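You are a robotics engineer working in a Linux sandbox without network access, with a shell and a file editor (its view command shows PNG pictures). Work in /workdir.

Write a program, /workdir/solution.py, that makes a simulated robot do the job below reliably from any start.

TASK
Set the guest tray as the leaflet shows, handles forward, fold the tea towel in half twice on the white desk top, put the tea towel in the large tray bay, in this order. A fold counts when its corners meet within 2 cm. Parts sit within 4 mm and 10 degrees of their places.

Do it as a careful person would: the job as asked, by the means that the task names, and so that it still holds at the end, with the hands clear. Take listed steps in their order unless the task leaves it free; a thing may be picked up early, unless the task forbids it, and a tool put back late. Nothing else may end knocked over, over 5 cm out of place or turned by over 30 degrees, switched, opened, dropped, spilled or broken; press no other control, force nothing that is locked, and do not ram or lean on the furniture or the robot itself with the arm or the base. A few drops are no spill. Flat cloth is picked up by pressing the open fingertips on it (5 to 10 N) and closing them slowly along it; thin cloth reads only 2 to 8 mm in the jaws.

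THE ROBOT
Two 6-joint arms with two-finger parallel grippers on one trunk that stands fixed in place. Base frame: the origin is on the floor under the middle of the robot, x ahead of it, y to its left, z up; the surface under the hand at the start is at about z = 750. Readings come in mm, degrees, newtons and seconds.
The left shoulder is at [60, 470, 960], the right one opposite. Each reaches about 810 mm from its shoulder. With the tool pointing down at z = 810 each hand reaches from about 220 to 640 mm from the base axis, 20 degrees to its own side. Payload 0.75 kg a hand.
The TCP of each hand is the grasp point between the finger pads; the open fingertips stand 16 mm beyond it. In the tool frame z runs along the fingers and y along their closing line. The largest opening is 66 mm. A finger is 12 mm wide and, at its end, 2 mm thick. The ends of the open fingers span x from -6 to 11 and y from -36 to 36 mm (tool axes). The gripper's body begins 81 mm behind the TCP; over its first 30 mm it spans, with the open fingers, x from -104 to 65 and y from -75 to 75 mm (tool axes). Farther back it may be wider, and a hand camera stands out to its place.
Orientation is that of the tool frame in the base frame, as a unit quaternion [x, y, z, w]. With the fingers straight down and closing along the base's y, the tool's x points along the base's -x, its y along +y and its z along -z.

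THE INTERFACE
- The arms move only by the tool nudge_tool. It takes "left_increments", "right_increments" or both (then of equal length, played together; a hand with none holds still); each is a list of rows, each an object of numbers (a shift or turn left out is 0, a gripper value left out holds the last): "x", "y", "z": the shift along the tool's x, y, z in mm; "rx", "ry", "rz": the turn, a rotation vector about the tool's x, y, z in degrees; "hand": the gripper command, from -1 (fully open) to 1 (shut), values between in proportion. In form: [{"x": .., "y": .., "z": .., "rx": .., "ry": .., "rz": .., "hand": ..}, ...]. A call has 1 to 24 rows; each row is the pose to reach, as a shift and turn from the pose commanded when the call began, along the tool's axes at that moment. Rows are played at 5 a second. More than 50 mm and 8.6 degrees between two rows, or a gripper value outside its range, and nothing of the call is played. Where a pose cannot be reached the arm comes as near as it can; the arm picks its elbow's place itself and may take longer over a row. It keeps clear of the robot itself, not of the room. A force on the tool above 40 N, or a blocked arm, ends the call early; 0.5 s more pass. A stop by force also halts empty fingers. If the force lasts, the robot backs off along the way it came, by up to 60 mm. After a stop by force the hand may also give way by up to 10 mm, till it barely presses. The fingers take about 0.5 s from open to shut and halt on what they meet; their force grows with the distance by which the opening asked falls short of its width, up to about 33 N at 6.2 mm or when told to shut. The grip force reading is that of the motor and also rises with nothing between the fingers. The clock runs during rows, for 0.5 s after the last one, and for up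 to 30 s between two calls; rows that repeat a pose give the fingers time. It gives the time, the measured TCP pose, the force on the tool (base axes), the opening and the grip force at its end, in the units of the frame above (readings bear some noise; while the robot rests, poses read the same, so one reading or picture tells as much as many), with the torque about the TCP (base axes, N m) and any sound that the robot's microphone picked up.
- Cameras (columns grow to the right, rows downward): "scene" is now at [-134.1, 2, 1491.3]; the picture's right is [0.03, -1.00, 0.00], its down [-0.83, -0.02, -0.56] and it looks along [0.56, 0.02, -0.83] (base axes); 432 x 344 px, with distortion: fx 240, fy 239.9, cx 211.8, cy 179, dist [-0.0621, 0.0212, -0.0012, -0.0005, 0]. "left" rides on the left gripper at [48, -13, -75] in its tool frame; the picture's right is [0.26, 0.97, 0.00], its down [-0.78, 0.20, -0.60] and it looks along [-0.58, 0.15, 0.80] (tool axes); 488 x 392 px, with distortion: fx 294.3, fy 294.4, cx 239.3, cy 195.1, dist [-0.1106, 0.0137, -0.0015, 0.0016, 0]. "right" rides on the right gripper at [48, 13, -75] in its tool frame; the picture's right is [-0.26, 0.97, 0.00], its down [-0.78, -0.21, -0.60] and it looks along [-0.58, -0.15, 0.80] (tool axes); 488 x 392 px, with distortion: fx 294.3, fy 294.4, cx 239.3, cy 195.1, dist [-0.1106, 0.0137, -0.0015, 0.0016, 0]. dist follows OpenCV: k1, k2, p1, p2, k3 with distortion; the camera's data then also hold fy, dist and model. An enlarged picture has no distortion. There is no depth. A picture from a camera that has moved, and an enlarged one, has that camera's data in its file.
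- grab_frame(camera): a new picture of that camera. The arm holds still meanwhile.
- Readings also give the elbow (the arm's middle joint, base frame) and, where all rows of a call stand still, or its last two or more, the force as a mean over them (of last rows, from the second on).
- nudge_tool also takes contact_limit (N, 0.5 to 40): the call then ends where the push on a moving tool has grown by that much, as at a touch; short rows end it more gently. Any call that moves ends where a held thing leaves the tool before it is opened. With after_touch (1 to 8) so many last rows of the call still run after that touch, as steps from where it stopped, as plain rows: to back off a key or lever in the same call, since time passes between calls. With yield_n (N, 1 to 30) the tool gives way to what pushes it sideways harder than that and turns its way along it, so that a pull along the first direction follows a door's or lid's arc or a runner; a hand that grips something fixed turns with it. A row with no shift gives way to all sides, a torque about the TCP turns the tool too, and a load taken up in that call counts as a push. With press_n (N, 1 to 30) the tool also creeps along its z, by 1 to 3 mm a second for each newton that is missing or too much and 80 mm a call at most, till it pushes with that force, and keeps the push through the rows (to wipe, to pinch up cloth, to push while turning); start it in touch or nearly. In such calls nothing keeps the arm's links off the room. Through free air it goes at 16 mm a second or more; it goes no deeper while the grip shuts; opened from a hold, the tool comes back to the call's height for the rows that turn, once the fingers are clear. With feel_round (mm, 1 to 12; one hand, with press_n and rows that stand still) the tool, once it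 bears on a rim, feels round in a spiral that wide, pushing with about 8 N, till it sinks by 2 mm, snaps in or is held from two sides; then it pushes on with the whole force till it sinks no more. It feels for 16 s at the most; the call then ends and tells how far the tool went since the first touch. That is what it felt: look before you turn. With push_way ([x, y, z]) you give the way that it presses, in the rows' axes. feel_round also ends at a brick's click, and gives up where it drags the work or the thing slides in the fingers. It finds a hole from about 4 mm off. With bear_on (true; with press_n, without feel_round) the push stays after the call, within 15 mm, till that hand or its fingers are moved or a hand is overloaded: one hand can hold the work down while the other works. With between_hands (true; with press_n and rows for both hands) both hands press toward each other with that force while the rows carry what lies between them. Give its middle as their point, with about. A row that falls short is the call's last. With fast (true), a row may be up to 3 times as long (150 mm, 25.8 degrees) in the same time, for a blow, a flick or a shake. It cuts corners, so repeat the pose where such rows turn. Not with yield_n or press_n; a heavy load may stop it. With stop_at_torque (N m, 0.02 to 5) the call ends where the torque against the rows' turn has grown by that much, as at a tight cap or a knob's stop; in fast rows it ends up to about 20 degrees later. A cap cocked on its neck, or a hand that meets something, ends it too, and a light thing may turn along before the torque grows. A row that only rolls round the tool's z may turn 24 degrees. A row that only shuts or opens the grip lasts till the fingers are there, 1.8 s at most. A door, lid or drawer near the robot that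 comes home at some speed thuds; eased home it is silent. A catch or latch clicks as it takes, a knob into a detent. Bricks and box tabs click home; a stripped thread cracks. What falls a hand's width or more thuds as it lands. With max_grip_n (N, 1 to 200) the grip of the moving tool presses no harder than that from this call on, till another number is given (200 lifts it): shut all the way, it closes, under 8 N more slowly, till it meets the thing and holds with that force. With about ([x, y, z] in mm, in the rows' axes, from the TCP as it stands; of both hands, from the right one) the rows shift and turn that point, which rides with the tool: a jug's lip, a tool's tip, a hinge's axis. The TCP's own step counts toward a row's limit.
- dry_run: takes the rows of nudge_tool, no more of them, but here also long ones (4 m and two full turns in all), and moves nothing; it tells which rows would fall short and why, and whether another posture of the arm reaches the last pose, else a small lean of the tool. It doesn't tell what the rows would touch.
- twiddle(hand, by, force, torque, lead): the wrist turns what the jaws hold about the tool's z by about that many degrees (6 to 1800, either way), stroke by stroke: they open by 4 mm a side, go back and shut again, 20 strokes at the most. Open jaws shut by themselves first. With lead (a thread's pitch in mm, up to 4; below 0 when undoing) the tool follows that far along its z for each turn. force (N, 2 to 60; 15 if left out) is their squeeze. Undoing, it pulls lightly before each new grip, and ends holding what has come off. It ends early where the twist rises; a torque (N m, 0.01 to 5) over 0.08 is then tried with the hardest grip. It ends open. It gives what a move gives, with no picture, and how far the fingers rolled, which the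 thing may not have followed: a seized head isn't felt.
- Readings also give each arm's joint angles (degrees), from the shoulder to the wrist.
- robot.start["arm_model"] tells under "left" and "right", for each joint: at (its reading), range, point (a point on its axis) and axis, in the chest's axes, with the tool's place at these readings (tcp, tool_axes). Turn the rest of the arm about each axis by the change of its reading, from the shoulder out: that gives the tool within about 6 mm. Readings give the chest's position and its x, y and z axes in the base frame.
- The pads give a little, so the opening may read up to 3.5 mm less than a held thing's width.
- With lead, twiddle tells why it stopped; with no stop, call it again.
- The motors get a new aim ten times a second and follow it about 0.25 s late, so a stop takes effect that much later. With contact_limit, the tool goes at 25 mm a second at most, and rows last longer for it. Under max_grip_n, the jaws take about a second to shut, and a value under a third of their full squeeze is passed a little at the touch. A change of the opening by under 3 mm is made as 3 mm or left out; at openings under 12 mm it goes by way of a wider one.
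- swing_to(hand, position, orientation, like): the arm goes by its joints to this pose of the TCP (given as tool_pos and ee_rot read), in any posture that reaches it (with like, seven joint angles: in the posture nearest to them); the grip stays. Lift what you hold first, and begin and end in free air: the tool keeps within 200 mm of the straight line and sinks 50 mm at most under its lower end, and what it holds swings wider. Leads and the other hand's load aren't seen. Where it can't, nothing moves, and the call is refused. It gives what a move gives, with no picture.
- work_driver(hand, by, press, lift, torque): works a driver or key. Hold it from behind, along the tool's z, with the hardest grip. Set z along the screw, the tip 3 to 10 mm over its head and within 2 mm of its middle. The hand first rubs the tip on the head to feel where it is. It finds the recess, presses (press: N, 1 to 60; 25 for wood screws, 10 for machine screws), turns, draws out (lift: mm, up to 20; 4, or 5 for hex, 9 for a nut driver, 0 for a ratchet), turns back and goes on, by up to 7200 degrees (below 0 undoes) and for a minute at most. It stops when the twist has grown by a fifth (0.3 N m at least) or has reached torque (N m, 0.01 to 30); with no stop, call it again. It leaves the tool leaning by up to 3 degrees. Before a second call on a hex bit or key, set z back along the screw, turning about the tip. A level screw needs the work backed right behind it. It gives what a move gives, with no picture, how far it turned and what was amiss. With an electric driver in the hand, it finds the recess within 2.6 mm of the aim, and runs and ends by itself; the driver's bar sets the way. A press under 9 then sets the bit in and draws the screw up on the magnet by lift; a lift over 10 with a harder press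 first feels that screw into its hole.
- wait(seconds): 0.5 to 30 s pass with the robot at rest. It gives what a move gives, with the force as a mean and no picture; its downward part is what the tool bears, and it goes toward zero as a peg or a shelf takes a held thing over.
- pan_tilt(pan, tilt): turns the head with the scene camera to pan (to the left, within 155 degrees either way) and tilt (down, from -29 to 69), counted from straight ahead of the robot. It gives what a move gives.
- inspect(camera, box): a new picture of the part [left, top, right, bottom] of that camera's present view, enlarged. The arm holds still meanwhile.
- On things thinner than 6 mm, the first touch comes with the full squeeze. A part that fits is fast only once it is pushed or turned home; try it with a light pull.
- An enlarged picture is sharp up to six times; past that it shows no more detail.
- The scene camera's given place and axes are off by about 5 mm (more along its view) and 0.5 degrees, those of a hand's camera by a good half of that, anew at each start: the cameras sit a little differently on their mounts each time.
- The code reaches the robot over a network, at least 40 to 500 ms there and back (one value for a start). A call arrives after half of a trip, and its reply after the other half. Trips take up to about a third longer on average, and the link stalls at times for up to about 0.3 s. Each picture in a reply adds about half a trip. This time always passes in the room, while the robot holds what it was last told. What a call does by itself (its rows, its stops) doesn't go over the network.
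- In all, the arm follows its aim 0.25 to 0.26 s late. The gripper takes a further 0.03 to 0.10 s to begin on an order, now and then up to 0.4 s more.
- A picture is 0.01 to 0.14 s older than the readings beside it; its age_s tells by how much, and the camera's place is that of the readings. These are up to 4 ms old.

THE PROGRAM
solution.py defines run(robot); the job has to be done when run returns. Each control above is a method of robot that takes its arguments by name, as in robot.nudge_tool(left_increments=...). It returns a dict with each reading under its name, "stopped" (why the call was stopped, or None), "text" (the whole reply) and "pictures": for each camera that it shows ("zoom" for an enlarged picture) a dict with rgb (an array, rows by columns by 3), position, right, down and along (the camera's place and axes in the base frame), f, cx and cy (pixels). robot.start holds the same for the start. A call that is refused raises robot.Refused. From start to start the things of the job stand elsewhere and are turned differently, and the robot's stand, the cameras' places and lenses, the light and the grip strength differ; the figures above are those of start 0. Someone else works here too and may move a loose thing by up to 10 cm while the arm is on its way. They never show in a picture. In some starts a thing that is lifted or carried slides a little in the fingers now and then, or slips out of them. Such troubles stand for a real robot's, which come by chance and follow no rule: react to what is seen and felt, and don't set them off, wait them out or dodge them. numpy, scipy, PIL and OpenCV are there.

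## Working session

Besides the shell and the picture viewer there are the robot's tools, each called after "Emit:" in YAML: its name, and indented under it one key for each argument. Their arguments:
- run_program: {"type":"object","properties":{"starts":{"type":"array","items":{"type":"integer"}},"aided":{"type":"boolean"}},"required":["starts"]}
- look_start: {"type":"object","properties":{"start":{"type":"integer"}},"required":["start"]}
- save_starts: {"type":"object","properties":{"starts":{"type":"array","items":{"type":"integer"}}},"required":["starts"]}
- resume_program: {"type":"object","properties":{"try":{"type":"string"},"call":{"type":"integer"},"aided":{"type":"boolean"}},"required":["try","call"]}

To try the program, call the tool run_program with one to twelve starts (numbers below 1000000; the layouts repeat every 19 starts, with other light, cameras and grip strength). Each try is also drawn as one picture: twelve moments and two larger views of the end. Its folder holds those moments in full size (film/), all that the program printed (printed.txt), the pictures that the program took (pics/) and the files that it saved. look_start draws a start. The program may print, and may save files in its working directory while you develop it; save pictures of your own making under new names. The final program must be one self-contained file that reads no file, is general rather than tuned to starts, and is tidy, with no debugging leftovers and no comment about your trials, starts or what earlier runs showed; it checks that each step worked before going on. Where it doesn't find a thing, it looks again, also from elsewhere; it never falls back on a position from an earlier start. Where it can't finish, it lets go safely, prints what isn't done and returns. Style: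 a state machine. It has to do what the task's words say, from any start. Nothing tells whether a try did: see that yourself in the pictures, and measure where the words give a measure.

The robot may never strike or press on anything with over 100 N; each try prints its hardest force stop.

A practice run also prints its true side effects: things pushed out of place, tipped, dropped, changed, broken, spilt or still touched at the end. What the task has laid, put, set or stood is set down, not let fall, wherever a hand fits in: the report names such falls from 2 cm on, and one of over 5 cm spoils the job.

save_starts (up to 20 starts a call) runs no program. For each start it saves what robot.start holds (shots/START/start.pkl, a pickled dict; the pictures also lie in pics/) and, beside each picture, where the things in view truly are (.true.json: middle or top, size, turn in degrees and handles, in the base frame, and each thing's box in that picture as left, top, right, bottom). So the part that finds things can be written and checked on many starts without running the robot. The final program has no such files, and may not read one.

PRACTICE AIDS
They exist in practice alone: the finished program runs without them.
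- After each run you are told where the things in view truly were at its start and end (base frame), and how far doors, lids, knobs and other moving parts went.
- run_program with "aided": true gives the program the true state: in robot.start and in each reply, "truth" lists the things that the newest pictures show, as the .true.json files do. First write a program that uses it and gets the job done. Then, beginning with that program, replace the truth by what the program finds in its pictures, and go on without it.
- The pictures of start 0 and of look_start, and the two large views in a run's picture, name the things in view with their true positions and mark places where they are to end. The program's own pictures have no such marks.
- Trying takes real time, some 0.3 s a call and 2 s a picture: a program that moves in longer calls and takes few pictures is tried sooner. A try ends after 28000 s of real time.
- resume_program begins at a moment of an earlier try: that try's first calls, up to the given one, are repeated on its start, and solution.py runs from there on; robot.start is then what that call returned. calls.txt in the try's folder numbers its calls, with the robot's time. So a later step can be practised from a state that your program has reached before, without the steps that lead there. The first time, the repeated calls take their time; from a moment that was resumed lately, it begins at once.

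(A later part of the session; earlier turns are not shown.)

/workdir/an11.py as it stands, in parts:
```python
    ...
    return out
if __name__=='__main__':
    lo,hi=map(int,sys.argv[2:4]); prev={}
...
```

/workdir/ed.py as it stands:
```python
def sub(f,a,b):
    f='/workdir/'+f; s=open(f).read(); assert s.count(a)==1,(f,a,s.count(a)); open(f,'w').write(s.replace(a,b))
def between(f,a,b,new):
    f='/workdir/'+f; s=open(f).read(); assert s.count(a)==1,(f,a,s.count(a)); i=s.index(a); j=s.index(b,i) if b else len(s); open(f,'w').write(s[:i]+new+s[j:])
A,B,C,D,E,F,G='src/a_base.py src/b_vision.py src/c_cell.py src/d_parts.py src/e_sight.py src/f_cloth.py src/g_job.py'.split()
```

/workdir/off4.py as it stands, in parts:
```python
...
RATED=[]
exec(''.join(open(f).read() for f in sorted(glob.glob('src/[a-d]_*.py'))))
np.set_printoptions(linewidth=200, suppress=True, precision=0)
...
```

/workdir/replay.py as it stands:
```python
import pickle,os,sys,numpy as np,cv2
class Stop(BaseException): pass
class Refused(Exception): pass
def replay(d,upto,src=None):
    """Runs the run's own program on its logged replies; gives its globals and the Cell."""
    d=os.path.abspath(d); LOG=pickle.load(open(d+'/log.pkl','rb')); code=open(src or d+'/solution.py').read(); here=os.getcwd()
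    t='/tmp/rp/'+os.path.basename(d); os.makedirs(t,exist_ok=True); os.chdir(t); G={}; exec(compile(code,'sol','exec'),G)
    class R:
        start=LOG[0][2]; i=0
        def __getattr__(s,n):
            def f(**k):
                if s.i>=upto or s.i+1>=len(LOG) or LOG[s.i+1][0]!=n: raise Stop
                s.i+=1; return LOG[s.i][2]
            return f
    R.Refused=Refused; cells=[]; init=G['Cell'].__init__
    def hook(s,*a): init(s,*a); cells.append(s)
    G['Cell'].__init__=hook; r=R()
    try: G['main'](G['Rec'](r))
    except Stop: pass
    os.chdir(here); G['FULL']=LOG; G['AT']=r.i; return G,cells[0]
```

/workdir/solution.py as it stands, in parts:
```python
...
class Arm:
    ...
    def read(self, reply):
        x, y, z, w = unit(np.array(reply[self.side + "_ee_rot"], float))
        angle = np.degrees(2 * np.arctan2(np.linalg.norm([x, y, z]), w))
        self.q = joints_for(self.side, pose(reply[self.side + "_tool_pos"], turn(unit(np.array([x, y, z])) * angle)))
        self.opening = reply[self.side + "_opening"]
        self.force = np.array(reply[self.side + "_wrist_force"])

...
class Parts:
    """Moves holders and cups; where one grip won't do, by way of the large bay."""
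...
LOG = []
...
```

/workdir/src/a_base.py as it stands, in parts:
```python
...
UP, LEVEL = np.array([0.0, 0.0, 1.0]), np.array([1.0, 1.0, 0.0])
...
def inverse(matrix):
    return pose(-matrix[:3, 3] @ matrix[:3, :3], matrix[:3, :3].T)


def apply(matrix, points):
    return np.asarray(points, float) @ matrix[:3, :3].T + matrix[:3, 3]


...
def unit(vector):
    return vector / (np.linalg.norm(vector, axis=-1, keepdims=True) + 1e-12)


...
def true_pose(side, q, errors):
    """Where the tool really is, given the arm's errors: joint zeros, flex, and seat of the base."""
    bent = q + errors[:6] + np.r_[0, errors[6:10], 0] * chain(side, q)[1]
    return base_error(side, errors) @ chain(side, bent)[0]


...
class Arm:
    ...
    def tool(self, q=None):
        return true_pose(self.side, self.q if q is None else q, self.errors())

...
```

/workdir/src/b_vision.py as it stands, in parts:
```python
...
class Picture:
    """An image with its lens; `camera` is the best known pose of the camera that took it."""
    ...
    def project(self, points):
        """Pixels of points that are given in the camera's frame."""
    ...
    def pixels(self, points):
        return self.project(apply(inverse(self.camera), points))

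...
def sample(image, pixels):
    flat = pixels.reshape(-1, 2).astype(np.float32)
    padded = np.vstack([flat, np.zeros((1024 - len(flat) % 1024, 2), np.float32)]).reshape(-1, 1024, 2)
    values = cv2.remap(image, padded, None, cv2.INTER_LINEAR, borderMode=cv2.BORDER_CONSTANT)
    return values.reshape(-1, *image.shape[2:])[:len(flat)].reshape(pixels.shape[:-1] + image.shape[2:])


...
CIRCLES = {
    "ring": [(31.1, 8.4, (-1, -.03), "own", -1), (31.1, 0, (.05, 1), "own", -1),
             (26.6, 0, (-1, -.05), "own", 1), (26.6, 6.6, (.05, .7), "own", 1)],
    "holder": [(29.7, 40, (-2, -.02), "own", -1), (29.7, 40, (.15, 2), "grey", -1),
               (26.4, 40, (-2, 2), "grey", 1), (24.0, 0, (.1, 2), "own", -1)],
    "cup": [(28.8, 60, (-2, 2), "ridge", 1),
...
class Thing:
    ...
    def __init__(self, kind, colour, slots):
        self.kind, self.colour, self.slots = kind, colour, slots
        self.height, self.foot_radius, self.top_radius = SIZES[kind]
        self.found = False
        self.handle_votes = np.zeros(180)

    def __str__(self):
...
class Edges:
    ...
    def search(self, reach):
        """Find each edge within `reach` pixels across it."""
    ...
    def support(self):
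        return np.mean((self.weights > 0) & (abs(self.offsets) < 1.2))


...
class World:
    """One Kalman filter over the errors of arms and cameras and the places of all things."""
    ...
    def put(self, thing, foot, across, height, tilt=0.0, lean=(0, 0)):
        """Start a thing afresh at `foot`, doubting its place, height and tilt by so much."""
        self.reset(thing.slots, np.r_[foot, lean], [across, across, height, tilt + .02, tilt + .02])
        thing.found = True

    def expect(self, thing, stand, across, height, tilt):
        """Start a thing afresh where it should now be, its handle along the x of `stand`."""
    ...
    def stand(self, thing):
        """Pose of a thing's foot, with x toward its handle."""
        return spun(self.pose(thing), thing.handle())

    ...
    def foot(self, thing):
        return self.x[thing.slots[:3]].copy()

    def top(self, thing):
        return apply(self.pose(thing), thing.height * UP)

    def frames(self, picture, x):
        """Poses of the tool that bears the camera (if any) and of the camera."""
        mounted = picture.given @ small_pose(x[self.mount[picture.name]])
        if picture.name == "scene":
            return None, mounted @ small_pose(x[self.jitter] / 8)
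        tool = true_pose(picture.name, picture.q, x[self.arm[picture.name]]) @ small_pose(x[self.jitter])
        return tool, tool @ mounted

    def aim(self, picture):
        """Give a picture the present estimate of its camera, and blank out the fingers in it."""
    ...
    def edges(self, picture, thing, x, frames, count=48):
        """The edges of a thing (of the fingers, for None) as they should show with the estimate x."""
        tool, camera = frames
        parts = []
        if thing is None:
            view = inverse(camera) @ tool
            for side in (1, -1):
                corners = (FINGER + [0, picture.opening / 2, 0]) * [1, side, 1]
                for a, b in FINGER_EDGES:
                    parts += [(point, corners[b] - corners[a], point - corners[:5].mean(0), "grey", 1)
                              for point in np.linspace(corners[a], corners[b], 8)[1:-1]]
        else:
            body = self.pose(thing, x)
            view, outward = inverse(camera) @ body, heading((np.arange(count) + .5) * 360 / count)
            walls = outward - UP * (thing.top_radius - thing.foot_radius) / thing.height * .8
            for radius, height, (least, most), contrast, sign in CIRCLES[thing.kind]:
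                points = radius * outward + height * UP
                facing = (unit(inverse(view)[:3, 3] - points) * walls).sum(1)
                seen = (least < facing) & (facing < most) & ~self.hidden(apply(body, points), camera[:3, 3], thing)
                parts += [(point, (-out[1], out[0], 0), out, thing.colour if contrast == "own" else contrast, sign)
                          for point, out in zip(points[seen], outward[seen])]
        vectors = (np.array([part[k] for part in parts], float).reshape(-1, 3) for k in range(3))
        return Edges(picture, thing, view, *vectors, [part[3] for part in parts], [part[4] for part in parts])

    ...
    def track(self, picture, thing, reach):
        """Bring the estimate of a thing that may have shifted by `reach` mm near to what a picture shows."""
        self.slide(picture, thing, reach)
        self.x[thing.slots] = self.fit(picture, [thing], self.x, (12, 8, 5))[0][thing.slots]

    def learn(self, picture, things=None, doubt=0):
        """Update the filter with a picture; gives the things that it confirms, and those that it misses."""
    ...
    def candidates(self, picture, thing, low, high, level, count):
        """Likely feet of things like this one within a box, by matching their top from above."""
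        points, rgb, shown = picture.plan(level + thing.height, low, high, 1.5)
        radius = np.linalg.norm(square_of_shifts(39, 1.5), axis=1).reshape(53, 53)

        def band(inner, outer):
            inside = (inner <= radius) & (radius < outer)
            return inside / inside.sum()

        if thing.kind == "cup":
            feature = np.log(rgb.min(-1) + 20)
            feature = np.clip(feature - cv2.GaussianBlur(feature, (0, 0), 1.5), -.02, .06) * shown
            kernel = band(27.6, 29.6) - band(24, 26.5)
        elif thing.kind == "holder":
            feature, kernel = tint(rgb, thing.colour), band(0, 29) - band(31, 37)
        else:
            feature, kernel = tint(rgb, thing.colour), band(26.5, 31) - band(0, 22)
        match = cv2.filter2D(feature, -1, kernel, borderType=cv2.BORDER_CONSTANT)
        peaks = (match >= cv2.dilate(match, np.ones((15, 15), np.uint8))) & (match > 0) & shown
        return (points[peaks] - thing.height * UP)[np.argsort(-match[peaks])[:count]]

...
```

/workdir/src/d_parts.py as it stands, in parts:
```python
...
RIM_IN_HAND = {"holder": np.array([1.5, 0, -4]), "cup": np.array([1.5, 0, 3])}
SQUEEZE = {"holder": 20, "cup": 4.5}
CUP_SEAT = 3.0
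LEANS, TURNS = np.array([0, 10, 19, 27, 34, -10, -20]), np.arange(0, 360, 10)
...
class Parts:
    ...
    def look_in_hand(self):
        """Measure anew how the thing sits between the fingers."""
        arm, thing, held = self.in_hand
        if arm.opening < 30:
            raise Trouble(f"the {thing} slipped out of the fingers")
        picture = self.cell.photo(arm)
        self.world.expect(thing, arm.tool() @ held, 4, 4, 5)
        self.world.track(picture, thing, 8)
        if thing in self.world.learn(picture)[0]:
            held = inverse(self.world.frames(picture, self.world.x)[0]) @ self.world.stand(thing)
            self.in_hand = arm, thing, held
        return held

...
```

```bash
cd /workdir && cat > an20.py <<'EOF'
import sys,numpy as np,cv2
from replay import replay
tiles=[]
for d,call in (('026_start0',204),('026_start3',239),('026_start14',213),('026_start9',204)):
    G,C=replay('runs/'+d,call+1); L=G['FULL']; W=C.world
    i=next(k for k in range(call,len(L)) if L[k][0]=='grab_frame'); side=L[i][1]['camera']
    arm=C.arms[side]; P=G['Picture'](side,L[i][2]['pictures'][side],arm); W.aim(P)
    cup=min(W.cups,key=lambda c:np.linalg.norm(W.foot(c)-arm.tool()[:3,3]))
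    im=cv2.resize(L[i][2]['pictures'][side]['rgb'],None,fx=2,fy=2,interpolation=cv2.INTER_CUBIC)
    st=G['raised'](W.stand(cup),30)
    for r,h in ((28.8,60),(24.8,26.6),(23.8,19.2),(21.4,0)):
        for p in P.pixels(G['apply'](st,r*G['heading'](np.arange(0,360,10))+[0,0,h])): cv2.circle(im,tuple(int(v) for v in p*2+.5),2,(255,0,0),-1)
    tiles.append(im[100:784,100:900])
cv2.imwrite('v/a.png',np.vstack([np.hstack(tiles[:2]),np.hstack(tiles[2:])])[...,::-1])
EOF
python3 an20.py
```

```text
trouble the green holder is not where it was
```

View /workdir/v/a.png

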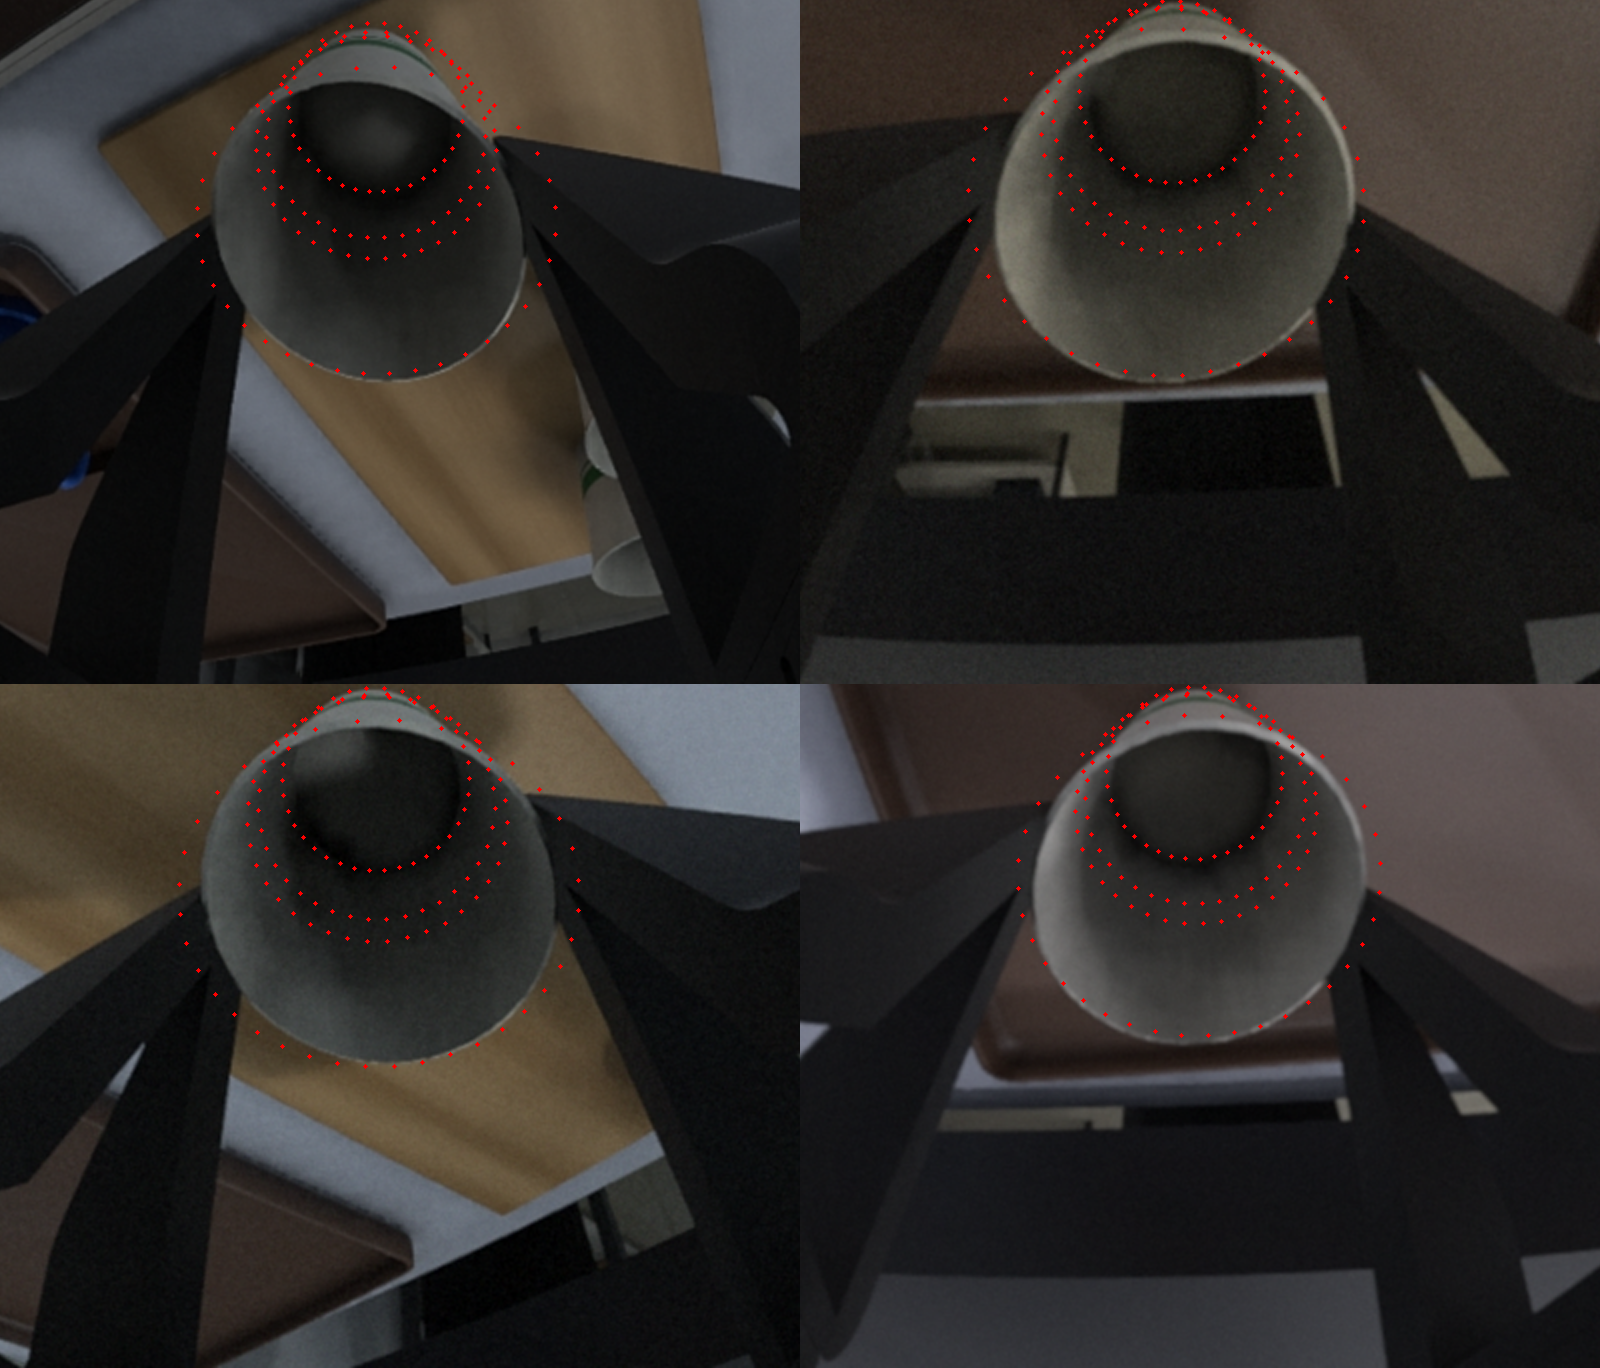

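```bash
cd /workdir && cat > dump1.py <<'EOF'
# dumps the filter's state before each look_in_hand of a run
import sys,pickle,os,numpy as np,replay as R
out=[]
for d in sys.argv[2:]:
    code=open(d+'/solution.py').read()+'''
STATES=[]
_lih=Parts.look_in_hand
def lih(s):
    arm,thing,held=s.in_hand; W=s.world
    STATES.append(dict(call=len(LOG),side=arm.side,q=arm.q,opening=arm.opening,thing=W.things.index(thing),held=held,x=W.x.copy(),cov=W.covariance.copy(),found=[t.found for t in W.things],votes=[t.handle_votes.copy() for t in W.things]))
    r=_lih(s); STATES[-1]['after']=r; return r
Parts.look_in_hand=lih
'''
    open('/tmp/s_%d.py'%os.getpid(),'w').write(code)
    G,C=R.replay(d,10000,'/tmp/s_%d.py'%os.getpid())
    for s in G['STATES']:
        if s['call']<len(G['FULL']) and G['FULL'][s['call']][0]=='grab_frame':
            r=G['FULL'][s['call']][2]; s['pic']=r['pictures'][s['side']]; s['truth']=r.get('truth'); s['run']=d; out.append(s)
pickle.dump(out,open(sys.argv[1],'wb'))
EOF
export OMP_NUM_THREADS=1 OPENBLAS_NUM_THREADS=1
(time python3 dump1.py /tmp/ih_a.pkl runs/026_start{0,1,3,4,6,7}) >/dev/null 2>/tmp/e1 & (time python3 dump1.py /tmp/ih_b.pkl runs/026_start{8,9,11,12,14,16}) > /dev/null 2>/tmp/e2; wait; cat /tmp/e1 /tmp/e2
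python3 - <<'EOF'
import pickle,numpy as np
S=pickle.load(open('/tmp/ih_a.pkl','rb'))+pickle.load(open('/tmp/ih_b.pkl','rb'))
print(len(S)); s=[s for s in S if s['thing']>=8][0]; print([t for t in s['truth'] if 'white cup' in t['name']][0])
np.set_printoptions(precision=1,suppress=True)
import cv2
for s in S:
    if s['thing']<8 and 'after' in s:
        d=np.linalg.inv(s['held'])@s['after']; rv=np.degrees(cv2.Rodrigues(d[:3,:3].copy())[0].ravel()); t=(s['after']-s['held'])@[0,0,40,1]
        if abs(t).max()>2.2 or abs(rv).max()>4: print(s['run'],s['call'],s['thing'],t[:3],rv,s['opening'])
EOF
```

```text
real	4m6.025s
user	3m55.318s
sys	0m4.381s

real	3m58.126s
user	3m48.859s
sys	0m3.969s
220
{'name': 'small white cup', 'centre': [353.0, -282.0, 786.0], 'size': [57.0, 57.0, 60.0], 'yaw': -87.0, 'tilt': 0, 'foot_top_z': [756.0, 816.0]}
runs/026_start0 74 4 [-2.1  0.3  2.4] [-1.5 -3.2 -0.2] 52.8
runs/026_start0 143 6 [-1.4 -0.1  2.2] [1.6 2.5 0.2] 53.5
runs/026_start4 94 5 [-2.2 -0.7  2.4] [2.6 3.  0.4] 52.8
runs/026_start4 150 6 [ 0.3 -1.1  1.9] [-1.1 -4.3  1.5] 52.5
runs/026_start4 191 7 [-2.4 -0.4 -0.7] [-2.  -0.3 -3. ] 52.5
runs/026_start7 50 4 [-0.4 -0.6 -4. ] [ 0.4  0.4 -0. ] 51.5
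runs/026_start7 76 4 [-2.3  1.7  1.8] [-0.3 -3.3 -0.4] 53.8
runs/026_start7 78 4 [-0.1  1.  -7.1] [-0.6  2.3  0.1] 52.2
runs/026_start7 95 4 [-2.6  3.1 -2.4] [-2.5  1.7 -0. ] 53.1
runs/026_start7 129 5 [-0.2 -0.3 -2.2] [ 0.7  0.6 -2.9] 52.5
runs/026_start7 150 5 [-2.4  0.7  0.1] [ 0.9  0.  -0.7] 53.1
runs/026_start9 116 5 [-0.4  2.4 -0.1] [-0.8  0.5 -0.5] 53.2
runs/026_start9 140 6 [ 0.5 -0.2 -2.2] [ 1.2 -1.  -0.3] 53.2
runs/026_start12 47 4 [-1.  -0.9  2.7] [-1.9 -3.6 -0.8] 53.1
runs/026_start14 50 4 [ 0.3  0.  -2.3] [0.6 0.8 3.6] 52.6
runs/026_start14 71 4 [-1.1  0.2  2.3] [-0.8 -3.2 -0.7] 53.0
runs/026_start14 191 7 [ 0.6 -0.8  1.4] [ 7.6  1.4 -0.3] 53.0
runs/026_start16 51 4 [-2.6 -4.3  1.1] [ 2.1 -1.1 -0.2] 52.6
runs/026_start16 114 4 [-1.1  3.5  2. ] [-4.7  0.   0.4] 52.8
runs/026_start16 135 5 [-2.  -3.4  1.8] [ 3.  -1.4 -0.2] 52.3
runs/026_start16 201 6 [-1.2 -2.9  0.1] [ 0.1  0.2 -0.6] 52.1
runs/026_start16 224 7 [-1.1 -2.6  0.5] [-2.5 -0.3 -0.6] 51.8
```

```bash
cd /workdir && python3 - <<'EOF'
from ed import *
sub(B,"""        self.found = False
        self.handle_votes""","""        self.found = False
        self.squash = np.zeros(3)  # how far, and along which line, a grip presses the rim oval
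        self.handle_votes""")
sub(B,"""                points = radius * outward + height * UP
""","""                points = (radius - dent * (height / thing.height) ** SQ_P) * outward + height * UP
""")
sub(B,"""            for radius, height, (least, most), contrast, sign in CIRCLES""","""            dent = np.linalg.norm(thing.squash) * (2 * (outward @ unit(thing.squash))[:, None] ** 2 - 1 + SQ_M)
            for radius, height, (least, most), contrast, sign in CIRCLES""")
sub(B,'''        thing.found = True

    def expect''','''        thing.found, thing.squash = True, np.zeros(3)

    def expect''')
EOF
cat > off6.py <<'EOF'
import pickle,glob,sys
for f in sorted(glob.glob('src/[a-d]_*.py')): exec(open(f).read())
np.set_printoptions(precision=1,suppress=True,linewidth=200)
S=pickle.load(open('/tmp/ih_a.pkl','rb'))+pickle.load(open('/tmp/ih_b.pkl','rb'))
class A: pass
def setup(s):
    W=World(); W.x=s['x'].copy(); W.covariance=s['cov'].copy()
    for t,f,v in zip(W.things,s['found'],s['votes']): t.found=f; t.handle_votes=v.copy()
    a=A(); a.q=s['q']; a.opening=s['opening']; P=Picture(s['side'],s['pic'],a); W.aim(P)
    return W,P,W.things[s['thing']],true_pose(s['side'],s['q'],W.x[W.arm[s['side']]])
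def true_tilt(s,W,t):
    c=[u for u in s['truth'] if 'white cup' in u['name']]
    return min(c,key=lambda u:np.linalg.norm(np.array(u['centre'])-W.top(t)))['tilt']
firsts=[s for k,s in enumerate(S) if s['thing']>=8 and not ('after' in S[k-1] and np.allclose(S[k-1]['after'],s['held']))]
if __name__=='__main__':
  print(len(firsts))
  for SQ_P,SQ_M,r0 in ((1,0,28.8),(1,0,28),(1,0,29.6),(2,0,28.8),(1,.15,28.8),(1,.3,28.8),(1,-.15,28.8)):
    rows=[]
    for s in firsts[::2]:
        W,P,t,tool=setup(s); W.expect(t,tool@s['held'],3,3,3); t.squash=tool[:3,1]*(r0-s['opening']/2)
        W.track(P,t,8); seen,_=W.learn(P); e=W.edges(P,t,W.x,W.frames(P,W.x)); e.search(3)
        h=inverse(W.frames(P,W.x)[0])@W.stand(t); rim=apply(h,60*UP)
        rows.append(np.r_[rim-apply(s['held'],60*UP),np.degrees(h[:2,2]-s['held'][:2,2]),rim[1]*(1 if s['side']=='left' else -1),e.support()*100,np.median(abs(e.offsets))*10])
    print(SQ_P,SQ_M,r0,'median',np.median(rows,0),'mad',1.5*np.median(abs(rows-np.median(rows,0)),0))
EOF
time python3 off6.py
```

```text
28
1 0 28.8 median [-3.8 -0.3  1.4 -4.6  1.2  0.5 53.7  7.3] mad [ 3.3  0.9  2.3  4.9  1.4  0.6 15.7  4.9]
1 0 28 median [-2.3  0.1  2.5 -4.   2.5  0.1 63.1  5.2] mad [ 4.   1.   1.1  3.3  1.8  0.7 19.8  2.4]
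1 0 29.6 median [-4.8  0.   1.2 -5.1  1.2  0.2 29.5 13.3] mad [ 2.6  0.8  1.2  4.7  2.   0.4 15.3  3.1]
2 0 28.8 median [-3.8 -0.4  1.4 -5.6  1.2  0.7 55.4  6.5] mad [ 3.3  1.   2.2  4.3  1.5  0.7 13.6  3.5]
1 0.15 28.8 median [-3.3 -0.1 -0.4 -6.4  1.5  0.1 52.8  8. ] mad [ 2.8  0.9  1.5  4.   1.3  0.5 14.   5. ]
1 0.3 28.8 median [-1.5  0.6 -1.6 -6.8  1.8 -0.3 51.5  8.1] mad [ 2.7  1.1  0.8  4.   2.8  1.1 15.1  6. ]
1 -0.15 28.8 median [-3.2  0.2  1.  -3.1  1.3 -0.1 56.1  5.3] mad [4.8 1.6 3.8 3.2 3.1 1.1 8.  1.8]
real	0m20.840s
user	0m40.118s
sys	0m0.136s
```

```bash
cd /workdir && cat > an21.py <<'EOF'
exec(open('off6.py').read().split("if __name__")[0])
SQ_P,SQ_M=1,0
tiles=[]
for s in firsts[1::3][:8]:
    W,P,t,tool=setup(s); W.expect(t,tool@s['held'],3,3,3); t.squash=tool[:3,1]*(28.3-s['opening']/2)
    im=s['pic']['rgb'].astype(float); im=np.clip(im/np.percentile(im[20:250,150:330],98)*240,0,255).astype(np.uint8)
    im=cv2.resize(im,None,fx=2,fy=2,interpolation=cv2.INTER_CUBIC)
    e=W.edges(P,t,W.x,W.frames(P,W.x))
    for p in e.pixels: cv2.circle(im,tuple(int(v) for v in p*2+.5),1,(255,0,0),-1)
    cv2.putText(im,'%s %.0f'%(s['side'],s['opening']),(260,540),0,.7,(255,255,0),2)
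    tiles.append(im[30:550,250:690])
cv2.imwrite('v/a.png',np.vstack([np.hstack(tiles[:4]),np.hstack(tiles[4:])])[...,::-1])
EOF
python3 an21.py
```

```text
(no output)
```

View /workdir/v/a.png

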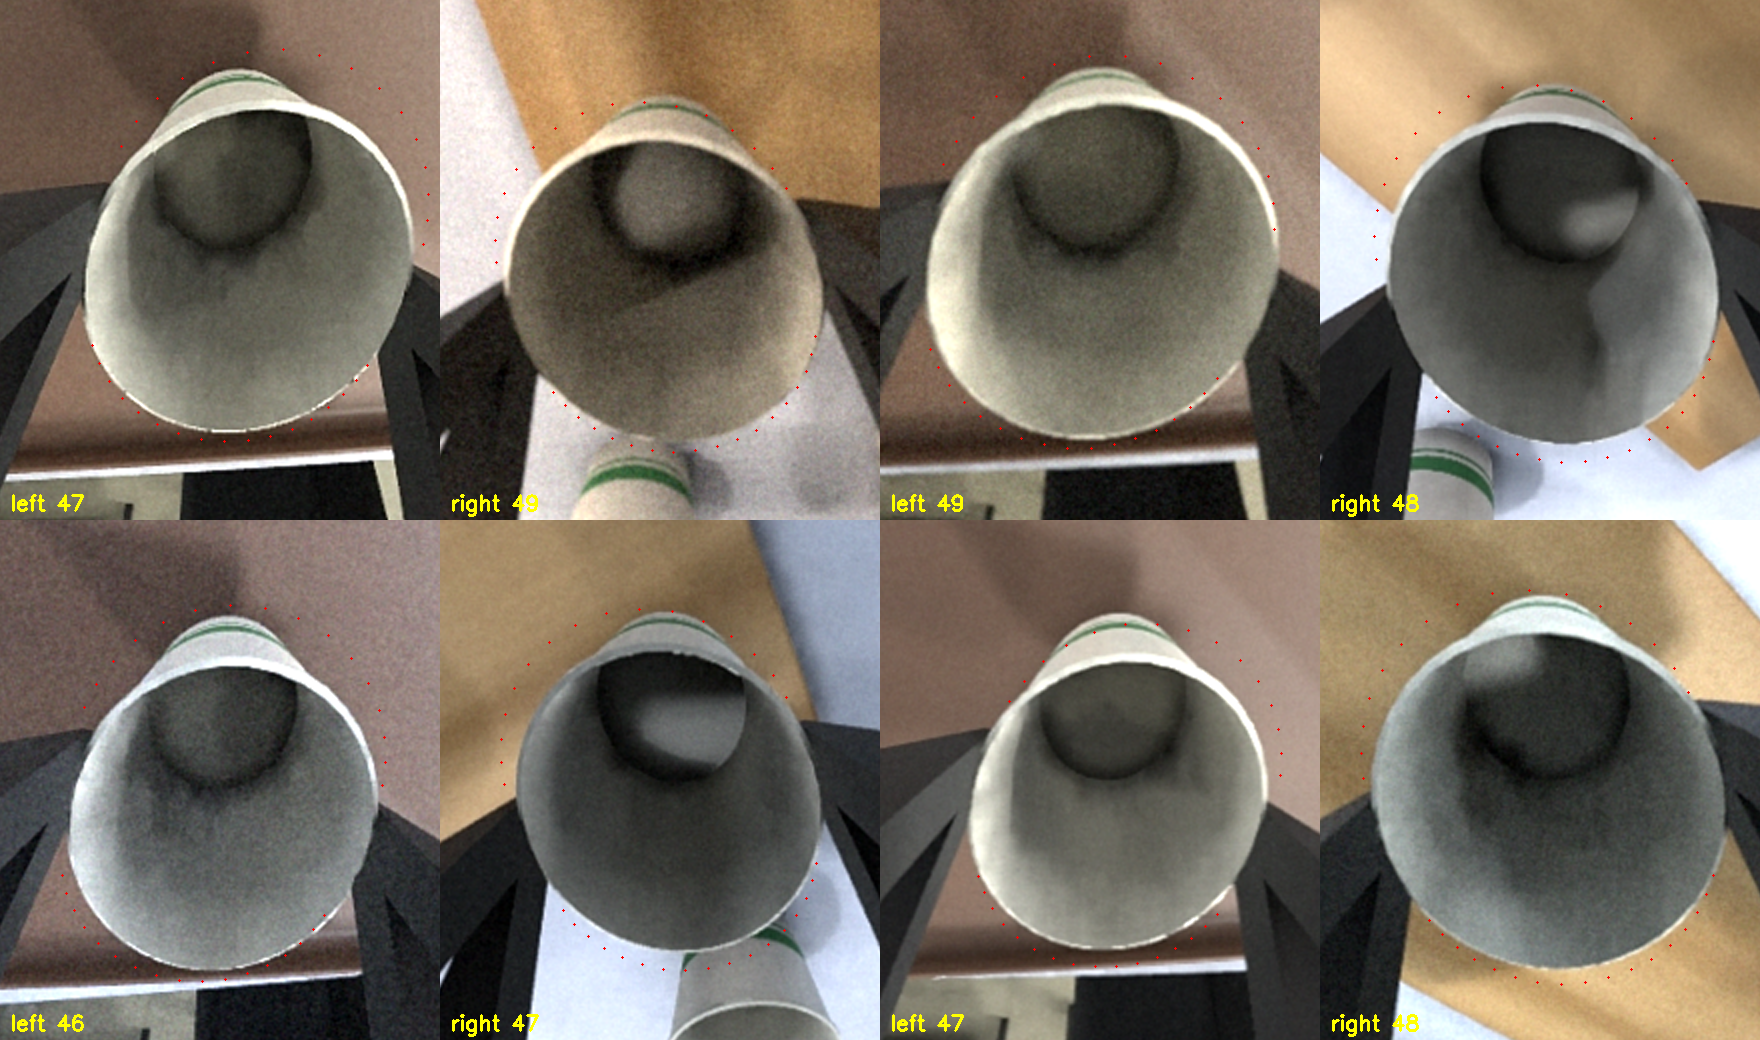

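```bash
cd /workdir && cat > an22.py <<'EOF'
exec(open('off6.py').read().split("if __name__")[0])
from scipy.optimize import least_squares
SQ_P,SQ_M=1,0
tiles=[]
ang=np.radians(np.arange(0,360,6))
for k,s in enumerate(firsts):
    W,P,t,tool=setup(s); view=inverse(P.camera)@tool; rim0=apply(s['held'],60*UP); ax=s['held'][:3,2]
    ey=unit(np.array([0,1.,0])-ax[1]*ax); ex=np.cross(ey,ax)
    def rim(p): return P.project(apply(view,rim0+ex*p[0]+ey*p[1]+np.outer(p[2]*np.cos(ang),ex)+np.outer(p[3]*np.sin(ang),ey)+np.outer(p[4]*np.cos(2*ang),ax)))
    g=np.log(P.rgb.mean(2)+10)
    def score(p):
        px=rim(p); n=unit(np.roll(px,1,0)-np.roll(px,-1,0))[:,::-1]*[1,-1]
        return np.tanh(abs(sample(g,px+1.5*n)-sample(g,px-1.5*n))/.3).mean()
    p=np.array([0,0,28,s['opening']/2+1.5,0]); best=score(p); rng=np.random.default_rng(0)
    for it in range(1500):
        q=p+rng.normal(size=5)*[1,1,1,1,0]*(2 if it<700 else .4)*(rng.random(5)<.6); v=score(q)
        if v>best: p,best=q,v
    print(s['side'],s['opening'],rim0,p,round(best,2),'ex',ex)
    if k%3==1 and len(tiles)<8:
        im=s['pic']['rgb'].astype(float); im=np.clip(im/np.percentile(im[20:250,150:330],98)*240,0,255).astype(np.uint8)
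        im=cv2.resize(im,None,fx=2,fy=2,interpolation=cv2.INTER_CUBIC)
        for u in rim(p): cv2.circle(im,tuple(int(v) for v in u*2+.5),1,(255,0,0),-1)
        tiles.append(im[30:550,250:690])
cv2.imwrite('v/a.png',np.vstack([np.hstack(tiles[:4]),np.hstack(tiles[4:])])[...,::-1])
EOF
python3 an22.py
```

```text
right 45.8 [1.5 0.5 3.2] [ 1.1 -0.  28.1 23.8  0. ] 0.78 ex [-1. -0.  0.]
left 47.0 [ 1.3 -0.7  5.3] [ 2.9 -0.  29.2 24.5  0. ] 0.87 ex [-1. -0.  0.]
right 48.6 [1.7 0.9 1.2] [ 0.6 -0.7 29.  25.5  0. ] 0.93 ex [-1.  -0.   0.2]
left 49.0 [1.  0.2 5. ] [ 0.2 -0.3 29.8 25.7  0. ] 0.93 ex [-1. -0.  0.]
right 48.6 [ 0.9 -0.4  3.2] [ 1.1  0.5 28.4 25.2  0. ] 0.78 ex [-1.  0. -0.]
left 48.6 [ 0.2 -0.5  2.6] [ 0.3  1.  28.5 25.4  0. ] 0.9 ex [-1.  0.  0.]
right 48.6 [1.5 1.3 3.7] [ 1.1 -2.2 28.2 25.8  0. ] 0.73 ex [-1.  0.  0.]
left 48.9 [ 1.1 -1.2  5.8] [ 1.6  1.5 28.9 25.5  0. ] 0.88 ex [-1. -0.  0.]
right 48.2 [1.4 0.9 3.5] [ 0.4 -0.8 28.4 25.1  0. ] 0.81 ex [-1.  0. -0.]
left 47.7 [0.8 0.4 2.9] [ 0.4  0.1 28.9 25.5  0. ] 0.88 ex [-1.   0.   0.2]
right 48.0 [ 1.7 -0.3  3.8] [-0.3  0.5 28.  24.7  0. ] 0.82 ex [-1.  0. -0.]
left 48.8 [1.9 0.4 3.2] [ 1.3  0.  28.4 25.4  0. ] 0.8 ex [-1.   0.   0.2]
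right 47.4 [ 1.  -0.2  0.7] [ 0.2 -0.8 28.4 25.3  0. ] 0.67 ex [-1.  0.  0.]
left 46.1 [ 0.7 -0.6  7.8] [ 2.4  1.5 28.6 23.9  0. ] 0.91 ex [-1.  0.  0.]
right 49.3 [ 1.5 -0.6  2.8] [-0.1  0.2 29.9 25.7  0. ] 0.72 ex [-1.  0. -0.]
left 45.9 [1.2 1.6 3.4] [ 0.9 -1.2 28.7 23.8  0. ] 0.87 ex [-1. -0.  0.]
right 46.8 [ 1.6 -0.8  4.9] [-0.2  0.5 27.7 24.3  0. ] 0.83 ex [-1.  0.  0.]
left 49.8 [1.6 0.8 3.4] [ 1.5  0.4 28.8 26.   0. ] 0.9 ex [-1.  0.  0.]
right 47.9 [ 2.4 -0.6  3.7] [ 0.5  0.4 28.5 24.9  0. ] 0.83 ex [-1.  0.  0.]
left 46.8 [ 0.7 -0.   5.2] [ 0.8 -1.  28.6 24.5  0. ] 0.92 ex [-1.  0.  0.]
right 46.1 [ 2.6 -0.2  5.5] [ 0.4  0.2 28.7 23.9  0. ] 0.76 ex [-1. -0. -0.]
left 47.0 [ 0.2 -0.8  3.2] [ 0.2  0.4 28.6 24.1  0. ] 0.87 ex [-1. -0.  0.]
right 48.0 [0.9 0.2 2.1] [ 0.4  0.  28.3 25.4  0. ] 0.8 ex [-1.  0.  0.]
left 48.0 [1.  0.4 3.1] [ 0.9 -0.3 28.9 25.4  0. ] 0.87 ex [-1.  0.  0.]
right 48.0 [1.7 0.2 3. ] [ 1.1  0.3 28.1 25.1  0. ] 0.77 ex [-1.  0.  0.]
left 49.1 [ 0.1 -0.4  4.2] [ 1.   0.3 28.6 25.5  0. ] 0.85 ex [-1.  0.  0.]
right 45.6 [ 1.6 -0.7  3.9] [ 0.4 -1.4 28.1 24.   0. ] 0.78 ex [-1.  0. -0.]
left 46.8 [ 0.9 -0.2  2.6] [ 0.2  0.5 28.7 24.6  0. ] 0.94 ex [-1. -0. -0.]
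```

```bash
cd /workdir && python3 - <<'EOF'
from ed import *
sub(B,"""                points = (radius - dent * (height / thing.height) ** SQ_P) * outward + height * UP
""","""                points = radius * (outward - dent * (height / thing.height) ** SQ_P) + height * UP
""")
sub(B,"""            dent = np.linalg.norm(thing.squash) * (2 * (outward @ unit(thing.squash))[:, None] ** 2 - 1 + SQ_M)
""","""            dent = np.outer(outward @ unit(thing.squash), thing.squash) / thing.top_radius
""")
s=open('off6.py').read()
s=s.replace("for SQ_P,SQ_M,r0 in ((1,0,28.8),(1,0,28),(1,0,29.6),(2,0,28.8),(1,.15,28.8),(1,.3,28.8),(1,-.15,28.8)):","for SQ_P,r0,sp in ((0,27.7,(3,3,3)),(1,27.7,(3,3,3)),(0,28.3,(3,3,3)),(0,27.7,(4,4,5)),(0,27.7,(2,2,2))):").replace("s['held'],3,3,3)","s['held'],*sp)").replace("print(SQ_P,SQ_M,r0,","print(SQ_P,r0,sp,").replace("firsts[::2]","firsts")
s=s.replace("np.median(abs(rows-np.median(rows,0)),0))","np.median(abs(rows-np.median(rows,0)),0),'max',abs(rows-np.median(rows,0)).max(0))")
open('off6.py','w').write(s)
EOF
OMP_NUM_THREADS=1 python3 off6.py
```

```text
28
0 27.7 (3, 3, 3) median [-0.4  0.2  0.3 -0.2 -0.5  0.2 92.8  2. ] mad [0.5 0.6 0.8 0.8 1.8 0.7 6.3 0.7] max [1.7 2.3 2.3 2.2 4.3 2.6 9.5 1.7]
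1 27.7 (3, 3, 3) median [-0.4  0.2  0.3 -0.2 -0.5  0.2 92.8  2. ] mad [0.5 0.6 0.9 0.8 1.8 0.7 6.3 0.7] max [ 1.7  2.3  2.3  2.2  4.3  2.6 15.5  1.5]
0 28.3 (3, 3, 3) median [ 0.   0.2 -1.3 -1.9 -0.2 -0.1 92.8  2. ] mad [0.5 0.7 0.9 0.8 1.5 0.7 4.1 0.9] max [ 1.4  1.9  2.1  2.9  3.5  2.6 17.8  2.2]
0 27.7 (4, 4, 5) median [-0.5  0.2  0.3 -0.2 -0.5  0.2 94.1  1.9] mad [0.6 0.7 1.  0.9 1.9 0.7 4.4 0.8] max [1.7 2.3 2.3 2.2 4.5 2.6 8.  1.3]
0 27.7 (2, 2, 2) median [-0.4  0.1  0.2 -0.1 -0.5  0.2 92.7  1.9] mad [0.5 0.6 0.9 0.9 1.7 0.6 6.3 0.5] max [ 1.8  2.2  2.1  1.9  4.2  2.6 12.1  1.1]
```

```bash
cd /workdir && python3 - <<'EOF'
from ed import *
sub(B,"""radius * (outward - dent * (height / thing.height) ** SQ_P) + height""","""radius * (outward - dent) + height""")
sub(D,"""        self.world.track(picture, thing, 8)
""","""        if thing.kind == "cup":
            thing.squash = arm.tool()[:3, 1] * (CUP_IN_JAWS - arm.opening) / 2
        self.world.track(picture, thing, 8)
""")
sub(D,"CUP_SEAT = 3.0","CUP_SEAT, CUP_IN_JAWS = 4.0, 55.4")
sub(D,'"cup": 4.5}','"cup": 3}')
EOF
for s in 3 4 7 12 16; do echo "== $s"; grep -B7 TROUBLE runs/026_start$s/dbg.txt | sed '/white cup/,$d' | cut -c1-190 | sed 's/ h \[[^]]*\]//' | head -30; done
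```

```text
== 3
 plan green holder [ 475.1 -202.1  754.6] 27 cost 2.8 right lean 19 turn -130 to [522.4 -15.6 754.9] -179
   learn 133 right 4 missed [] jump [0.3 0.7 0.2] [0. 0. 0.] jit 1.7
  look green holder est-true [ 5.9 -0.8 -1.2] handle -2 tilt true 0 est [-0. -0.] z 756.0 votes 15.9
 plan green holder [ 474.7 -201.8  754.8] 27 cost 2.8 right lean 19 turn -130 to [522.4 -15.6 754.9] -179
    jaws 134 66 65.9
   learn 136 right 2 missed ['green holder'] jump [0.6 0.2 0.6] [0.  0.1 0. ] jit 1.4
   learn 136 right 2 missed ['green holder'] jump [0.4 0.2 0.4] [0. 0. 0.] jit 1.1
TROUBLE 136 the green holder is not where it was
--
== 4
 plan green holder [ 548.2 -207.1  754.9] 91 cost 3.4 right lean 19 turn -130 to [527.2 -23.1 754.9] 177
   learn 132 right 3 missed [] jump [-0.   0.2  0.3] [-0.   0.1  0.1] jit 1.2
  look green holder est-true [ 8.1 -1.5 -1. ] handle 1 tilt true 0 est [0. 0.] z 756.0 votes 17.7
 plan green holder [ 548.1 -207.   755. ] 91 cost 3.4 right lean 19 turn -130 to [527.2 -23.1 754.9] 177
    jaws 133 66 65.8
   learn 135 right 2 missed ['green holder'] jump [0.3 0.2 0.5] [-0.   0.1  0. ] jit 1.4
   learn 135 right 2 missed ['green holder'] jump [0.2 0.1 0.4] [-0.  0.  0.] jit 1.2
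TROUBLE 135 the green holder is not where it was
--
 plan blue holder [523.  -92.1 755.1] -156 cost 2.0 right lean 10 turn -130 to [523.  -92.5 755. ] 177
   learn 249 right 6 missed ['red holder'] jump [ 0.   0.1 -0. ] [-0. -0.  0.] jit 0.4
  look blue holder est-true [5.6 0.7 0.1] handle 28 tilt true 0 est [ 0.4 -0.1] z 755.0 votes 2.7
 plan blue holder [523.1 -92.1 755.1] -156 cost 2.0 right lean 10 turn -130 to [523.  -92.5 755. ] 177
    jaws 250 66 65.8
   learn 252 right 5 missed ['red holder'] jump [-0.2 -0.  -0. ] [ 0. -0.  0.] jit 0.5
  look blue holder est-true [5.6 0.4 0.2] handle 1 tilt true 0 est [ 0.2 -0.1] z 755.0 votes 7.4
TROUBLE 252 the handle of the blue holder is not where it seemed
   learn 256 scene 8 missed ['red holder'] jump [0. 0. 0.] [0. 0. 0.] jit 1.5
   learn 257 scene 3 missed [] jump [0. 0. 0.] [0. 0. 0.] jit 0.4
   learn 258 scene 1 missed [] jump [0. 0. 0.] [0. 0. 0.] jit 0.1
   learn 259 scene 1 missed [] jump [0. 0. 0.] [0. 0. 0.] jit 0.2
   learn 260 scene 1 missed [] jump [0. 0. 0.] [0. 0. 0.] jit 0.2
   learn 261 scene 4 missed [] jump [0. 0. 0.] [0. 0. 0.] jit 0.8
   learn 262 scene 1 missed [] jump [0. 0. 0.] [0. 0. 0.] jit 0.3
TROUBLE 262 lost
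   learn 263 scene 8 missed [] jump [0. 0. 0.] [0. 0. 0.] jit 1.6
   learn 264 scene 3 missed [] jump [0. 0. 0.] [0. 0. 0.] jit 0.3
   learn 265 scene 1 missed [] jump [0. 0. 0.] [0. 0. 0.] jit 0.2
   learn 266 scene 0 missed ['red holder'] jump [0. 0. 0.] [0. 0. 0.] jit 0.0
   learn 267 scene 1 missed [] jump [0. 0. 0.] [0. 0. 0.] jit 0.3
== 7
  in hand rim [ 1.3 -1.2 -6.8] axis [  3.1  -1.  -57.2] est-true [ 0.3 -2.3  1. ] handle -1 tilt true 4 est [-0.2 -0.4] z 789.0 votes 4.6
    settle 51 [ 0.4 -0.8 -0.4] F [-1.3 -0.7  0.4]
    settle 52 [-0.1 -0.1 -0.6] F [-3.  -4.8  0. ]
    jaws 53 66 65.9
    settle 54 [-0.3 -0.8  0.7] F [ 3.   5.4 -0.1]
   learn 56 right 1 missed ['red holder'] jump [0.2 0.1 0.1] [-0.   0.1 -0.1] jit 0.5
   learn 56 right 1 missed ['red holder'] jump [0.1 0.  0.1] [-0.   0.1 -0. ] jit 0.4
TROUBLE 56 the red holder is not where it was
--
 plan yellow holder [ 289.  -184.2  754.9] 89 cost 5.3 right lean 0 turn -50 to [345.2   6.  755. ] 177
   learn 108 right 8 missed [] jump [ 0.8 -0.1  0.2] [-0.  -0.1 -0.1] jit 1.3
  look yellow holder est-true [ 3.1 -1.6 -0.9] handle -0 tilt true 0 est [-0. -0.] z 756.0 votes 19.6
 plan yellow holder [ 288.9 -184.1  755.1] 89 cost 5.3 right lean 0 turn -50 to [345.2   6.  755. ] 177
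    jaws 109 66 65.9
   learn 111 right 6 missed ['red holder', 'yellow holder'] jump [-0.1  0.3 -0. ] [-0.  -0.1 -0.1] jit 0.8
   learn 111 right 6 missed ['red holder', 'yellow holder'] jump [0.  0.1 0. ] [-0.  -0.  -0.1] jit 0.7
TROUBLE 111 the yellow holder is not where it was
--
  in hand rim [-5.8  4.2 19.8] axis [ 15.6   8.5 -54.5] est-true [-16.6   9.8  -5.2] handle 178 tilt true 8 est [14.6 12.5] z 807.0 votes 1.0
    settle 273 [ 0.6 -0.3 -0.6] F [-0.3 -0.5  0.3]
    settle 276 [-0.6  0.8 -1.6] F [-3.3  0.5  2.7]
    jaws 277 66 65.6
    settle 278 [-1.  -0.1  3.4] F [ 3.4 -2.  -0.1]
== 12
    settle 91 [ 0.7  0.3 -0.2] F [ 0.7 -1.3 -0.5]
    settle 92 [-0.9 -0.3 -0.6] F [ 1.7  1.3 -1.2]
    jaws 93 0 53.1
   learn 95 right 2 missed [] jump [ 0.3 -0.2 -0. ] [-0.  0.  0.] jit 0.7
  in hand rim [-0.2 -0.2 -1.4] axis [  3.2   0.6 -57.2] est-true [-2.1  4.7 -2.8] handle 2 tilt true 1 est [1.6 2.5] z 786.0 votes 1.0
   learn 97 right 1 missed [] jump [ 0. -0. -0.] [-0.  0.  0.] jit 0.0
  in hand rim [-0.8 -0.  -1.5] axis [  3.2   0.8 -57.2] est-true [-3.6  3.  -1.1] handle 2 tilt true 3 est [0.  0.2] z 787.0 votes 1.0
TROUBLE 98 the right arm was stopped: stopped in row 6 (right hand): the held thing left the tool; the commanded pose is now the measured one
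--
    jaws 129 66 65.5
    settle 130 [-1.3  0.7 -0.1] F [ 6.1 -3.5  0.1]
   learn 132 left 2 missed [] jump [-0.3  0.  -0.1] [ 0. -0. -0.] jit 0.4
  look red holder est-true [-0.8  6.5 -0.3] handle -0 tilt true 0 est [-0.4 -0.2] z 755.0 votes 7.0
 plan yellow holder [491.4  60.6 753.6] -176 cost 8.1 left lean 19 turn -160 to [347.3  -1.9 755. ] 140
   learn 134 left 4 missed ['yellow holder'] jump [ 0.1  0.4 -0.1] [-0.  0. -0.] jit 0.8
   learn 134 left 4 missed ['yellow holder'] jump [ 0.1  0.2 -0.1] [-0.  0. -0.] jit 0.6
TROUBLE 134 the yellow holder is not where it was
   learn 137 scene 6 missed [] jump [0. 0. 0.] [0. 0. 0.] jit 1.8
   learn 138 scene 6 missed [] jump [0. 0. 0.] [0. 0. 0.] jit 0.2
 plan yellow holder [505.8  58.4 739.4] -176 cost 9.1 left lean 19 turn -150 to [347.3  -1.9 755. ] 130
   learn 141 left 3 missed ['yellow holder'] jump [-0.1  0.1 -0. ] [-0. -0.  0.] jit 0.3
   learn 141 left 3 missed [] jump [-0.1  0.  -0.1] [-0. -0.  0.] jit 0.2
  look yellow holder est-true [180.6  74.3   3.5] handle 31 tilt true 84 est [-0.5  1.8] z 728.0 votes -1.8
TROUBLE 141 no grip was found for the yellow holder
--
 plan yellow holder [518.9  63.7 727.6] -176 cost 15.0 left lean 10 turn 130 to [518.8  62.9 755. ] 180
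   learn 172 left 5 missed [] jump [-0.2  0.1 -0.1] [ 0. -0. -0.] jit 0.5
  look yellow holder est-true [185.2  77.8  -1.1] handle 31 tilt true 84 est [ 3.8 -3.3] z 728.0 votes -2.8
 plan yellow holder [519.5  64.  726.9] -176 cost 16.7 left lean 10 turn 130 to [518.8  62.9 755. ] 180
    jaws 173 66 65.5
== 16
   learn 89 right 2 missed [] jump [1.2 0.6 0.5] [-0.   0.2  0.1] jit 2.2
  look yellow holder est-true [ 0.7  1.8 -1.8] handle 0 tilt true 0 est [-0. -0.] z 756.0 votes 15.4
 plan yellow holder [ 287.1 -195.7  754.2] 92 cost 5.3 right lean 0 turn 50 to [340.1   2.4 755. ] 150
    jaws 90 66 65.5
   learn 92 right 2 missed [] jump [ 1.  -0.3 -0. ] [-0.   0.1  0.1] jit 2.3
  look yellow holder est-true [ 0.6  1.  -1. ] handle 0 tilt true 0 est [-0.8 -0.5] z 756.0 votes 18.9
    settle 95 [ 0.3  0.1 -0.1] F [-0.2 -0.5  0.4]
TROUBLE 96 the right arm was stopped: stopped in row 6 (right hand): the force on the tool passed its limit at 44 N (the readings are from after the stop); the commanded pose is now the meas
--
  in hand rim [-1.5  2.9 11.2] axis [ 14.5  10.7 -54.4] est-true [-3.3  9.6  1.3] handle 180 tilt true 17 est [ 0.8 -0.7] z 808.0 votes 1.0
    settle 273 [-3.2  0.7 -1.8] F [-0.7  0.4 -0.1]
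    settle 275 [-1.   0.4 -2.8] F [-6.9  4.2  0.6]
    jaws 276 66 66.0
    settle 277 [ 0.5 -0.5  2.6] F [-1.9  1.1 -0.6]
```

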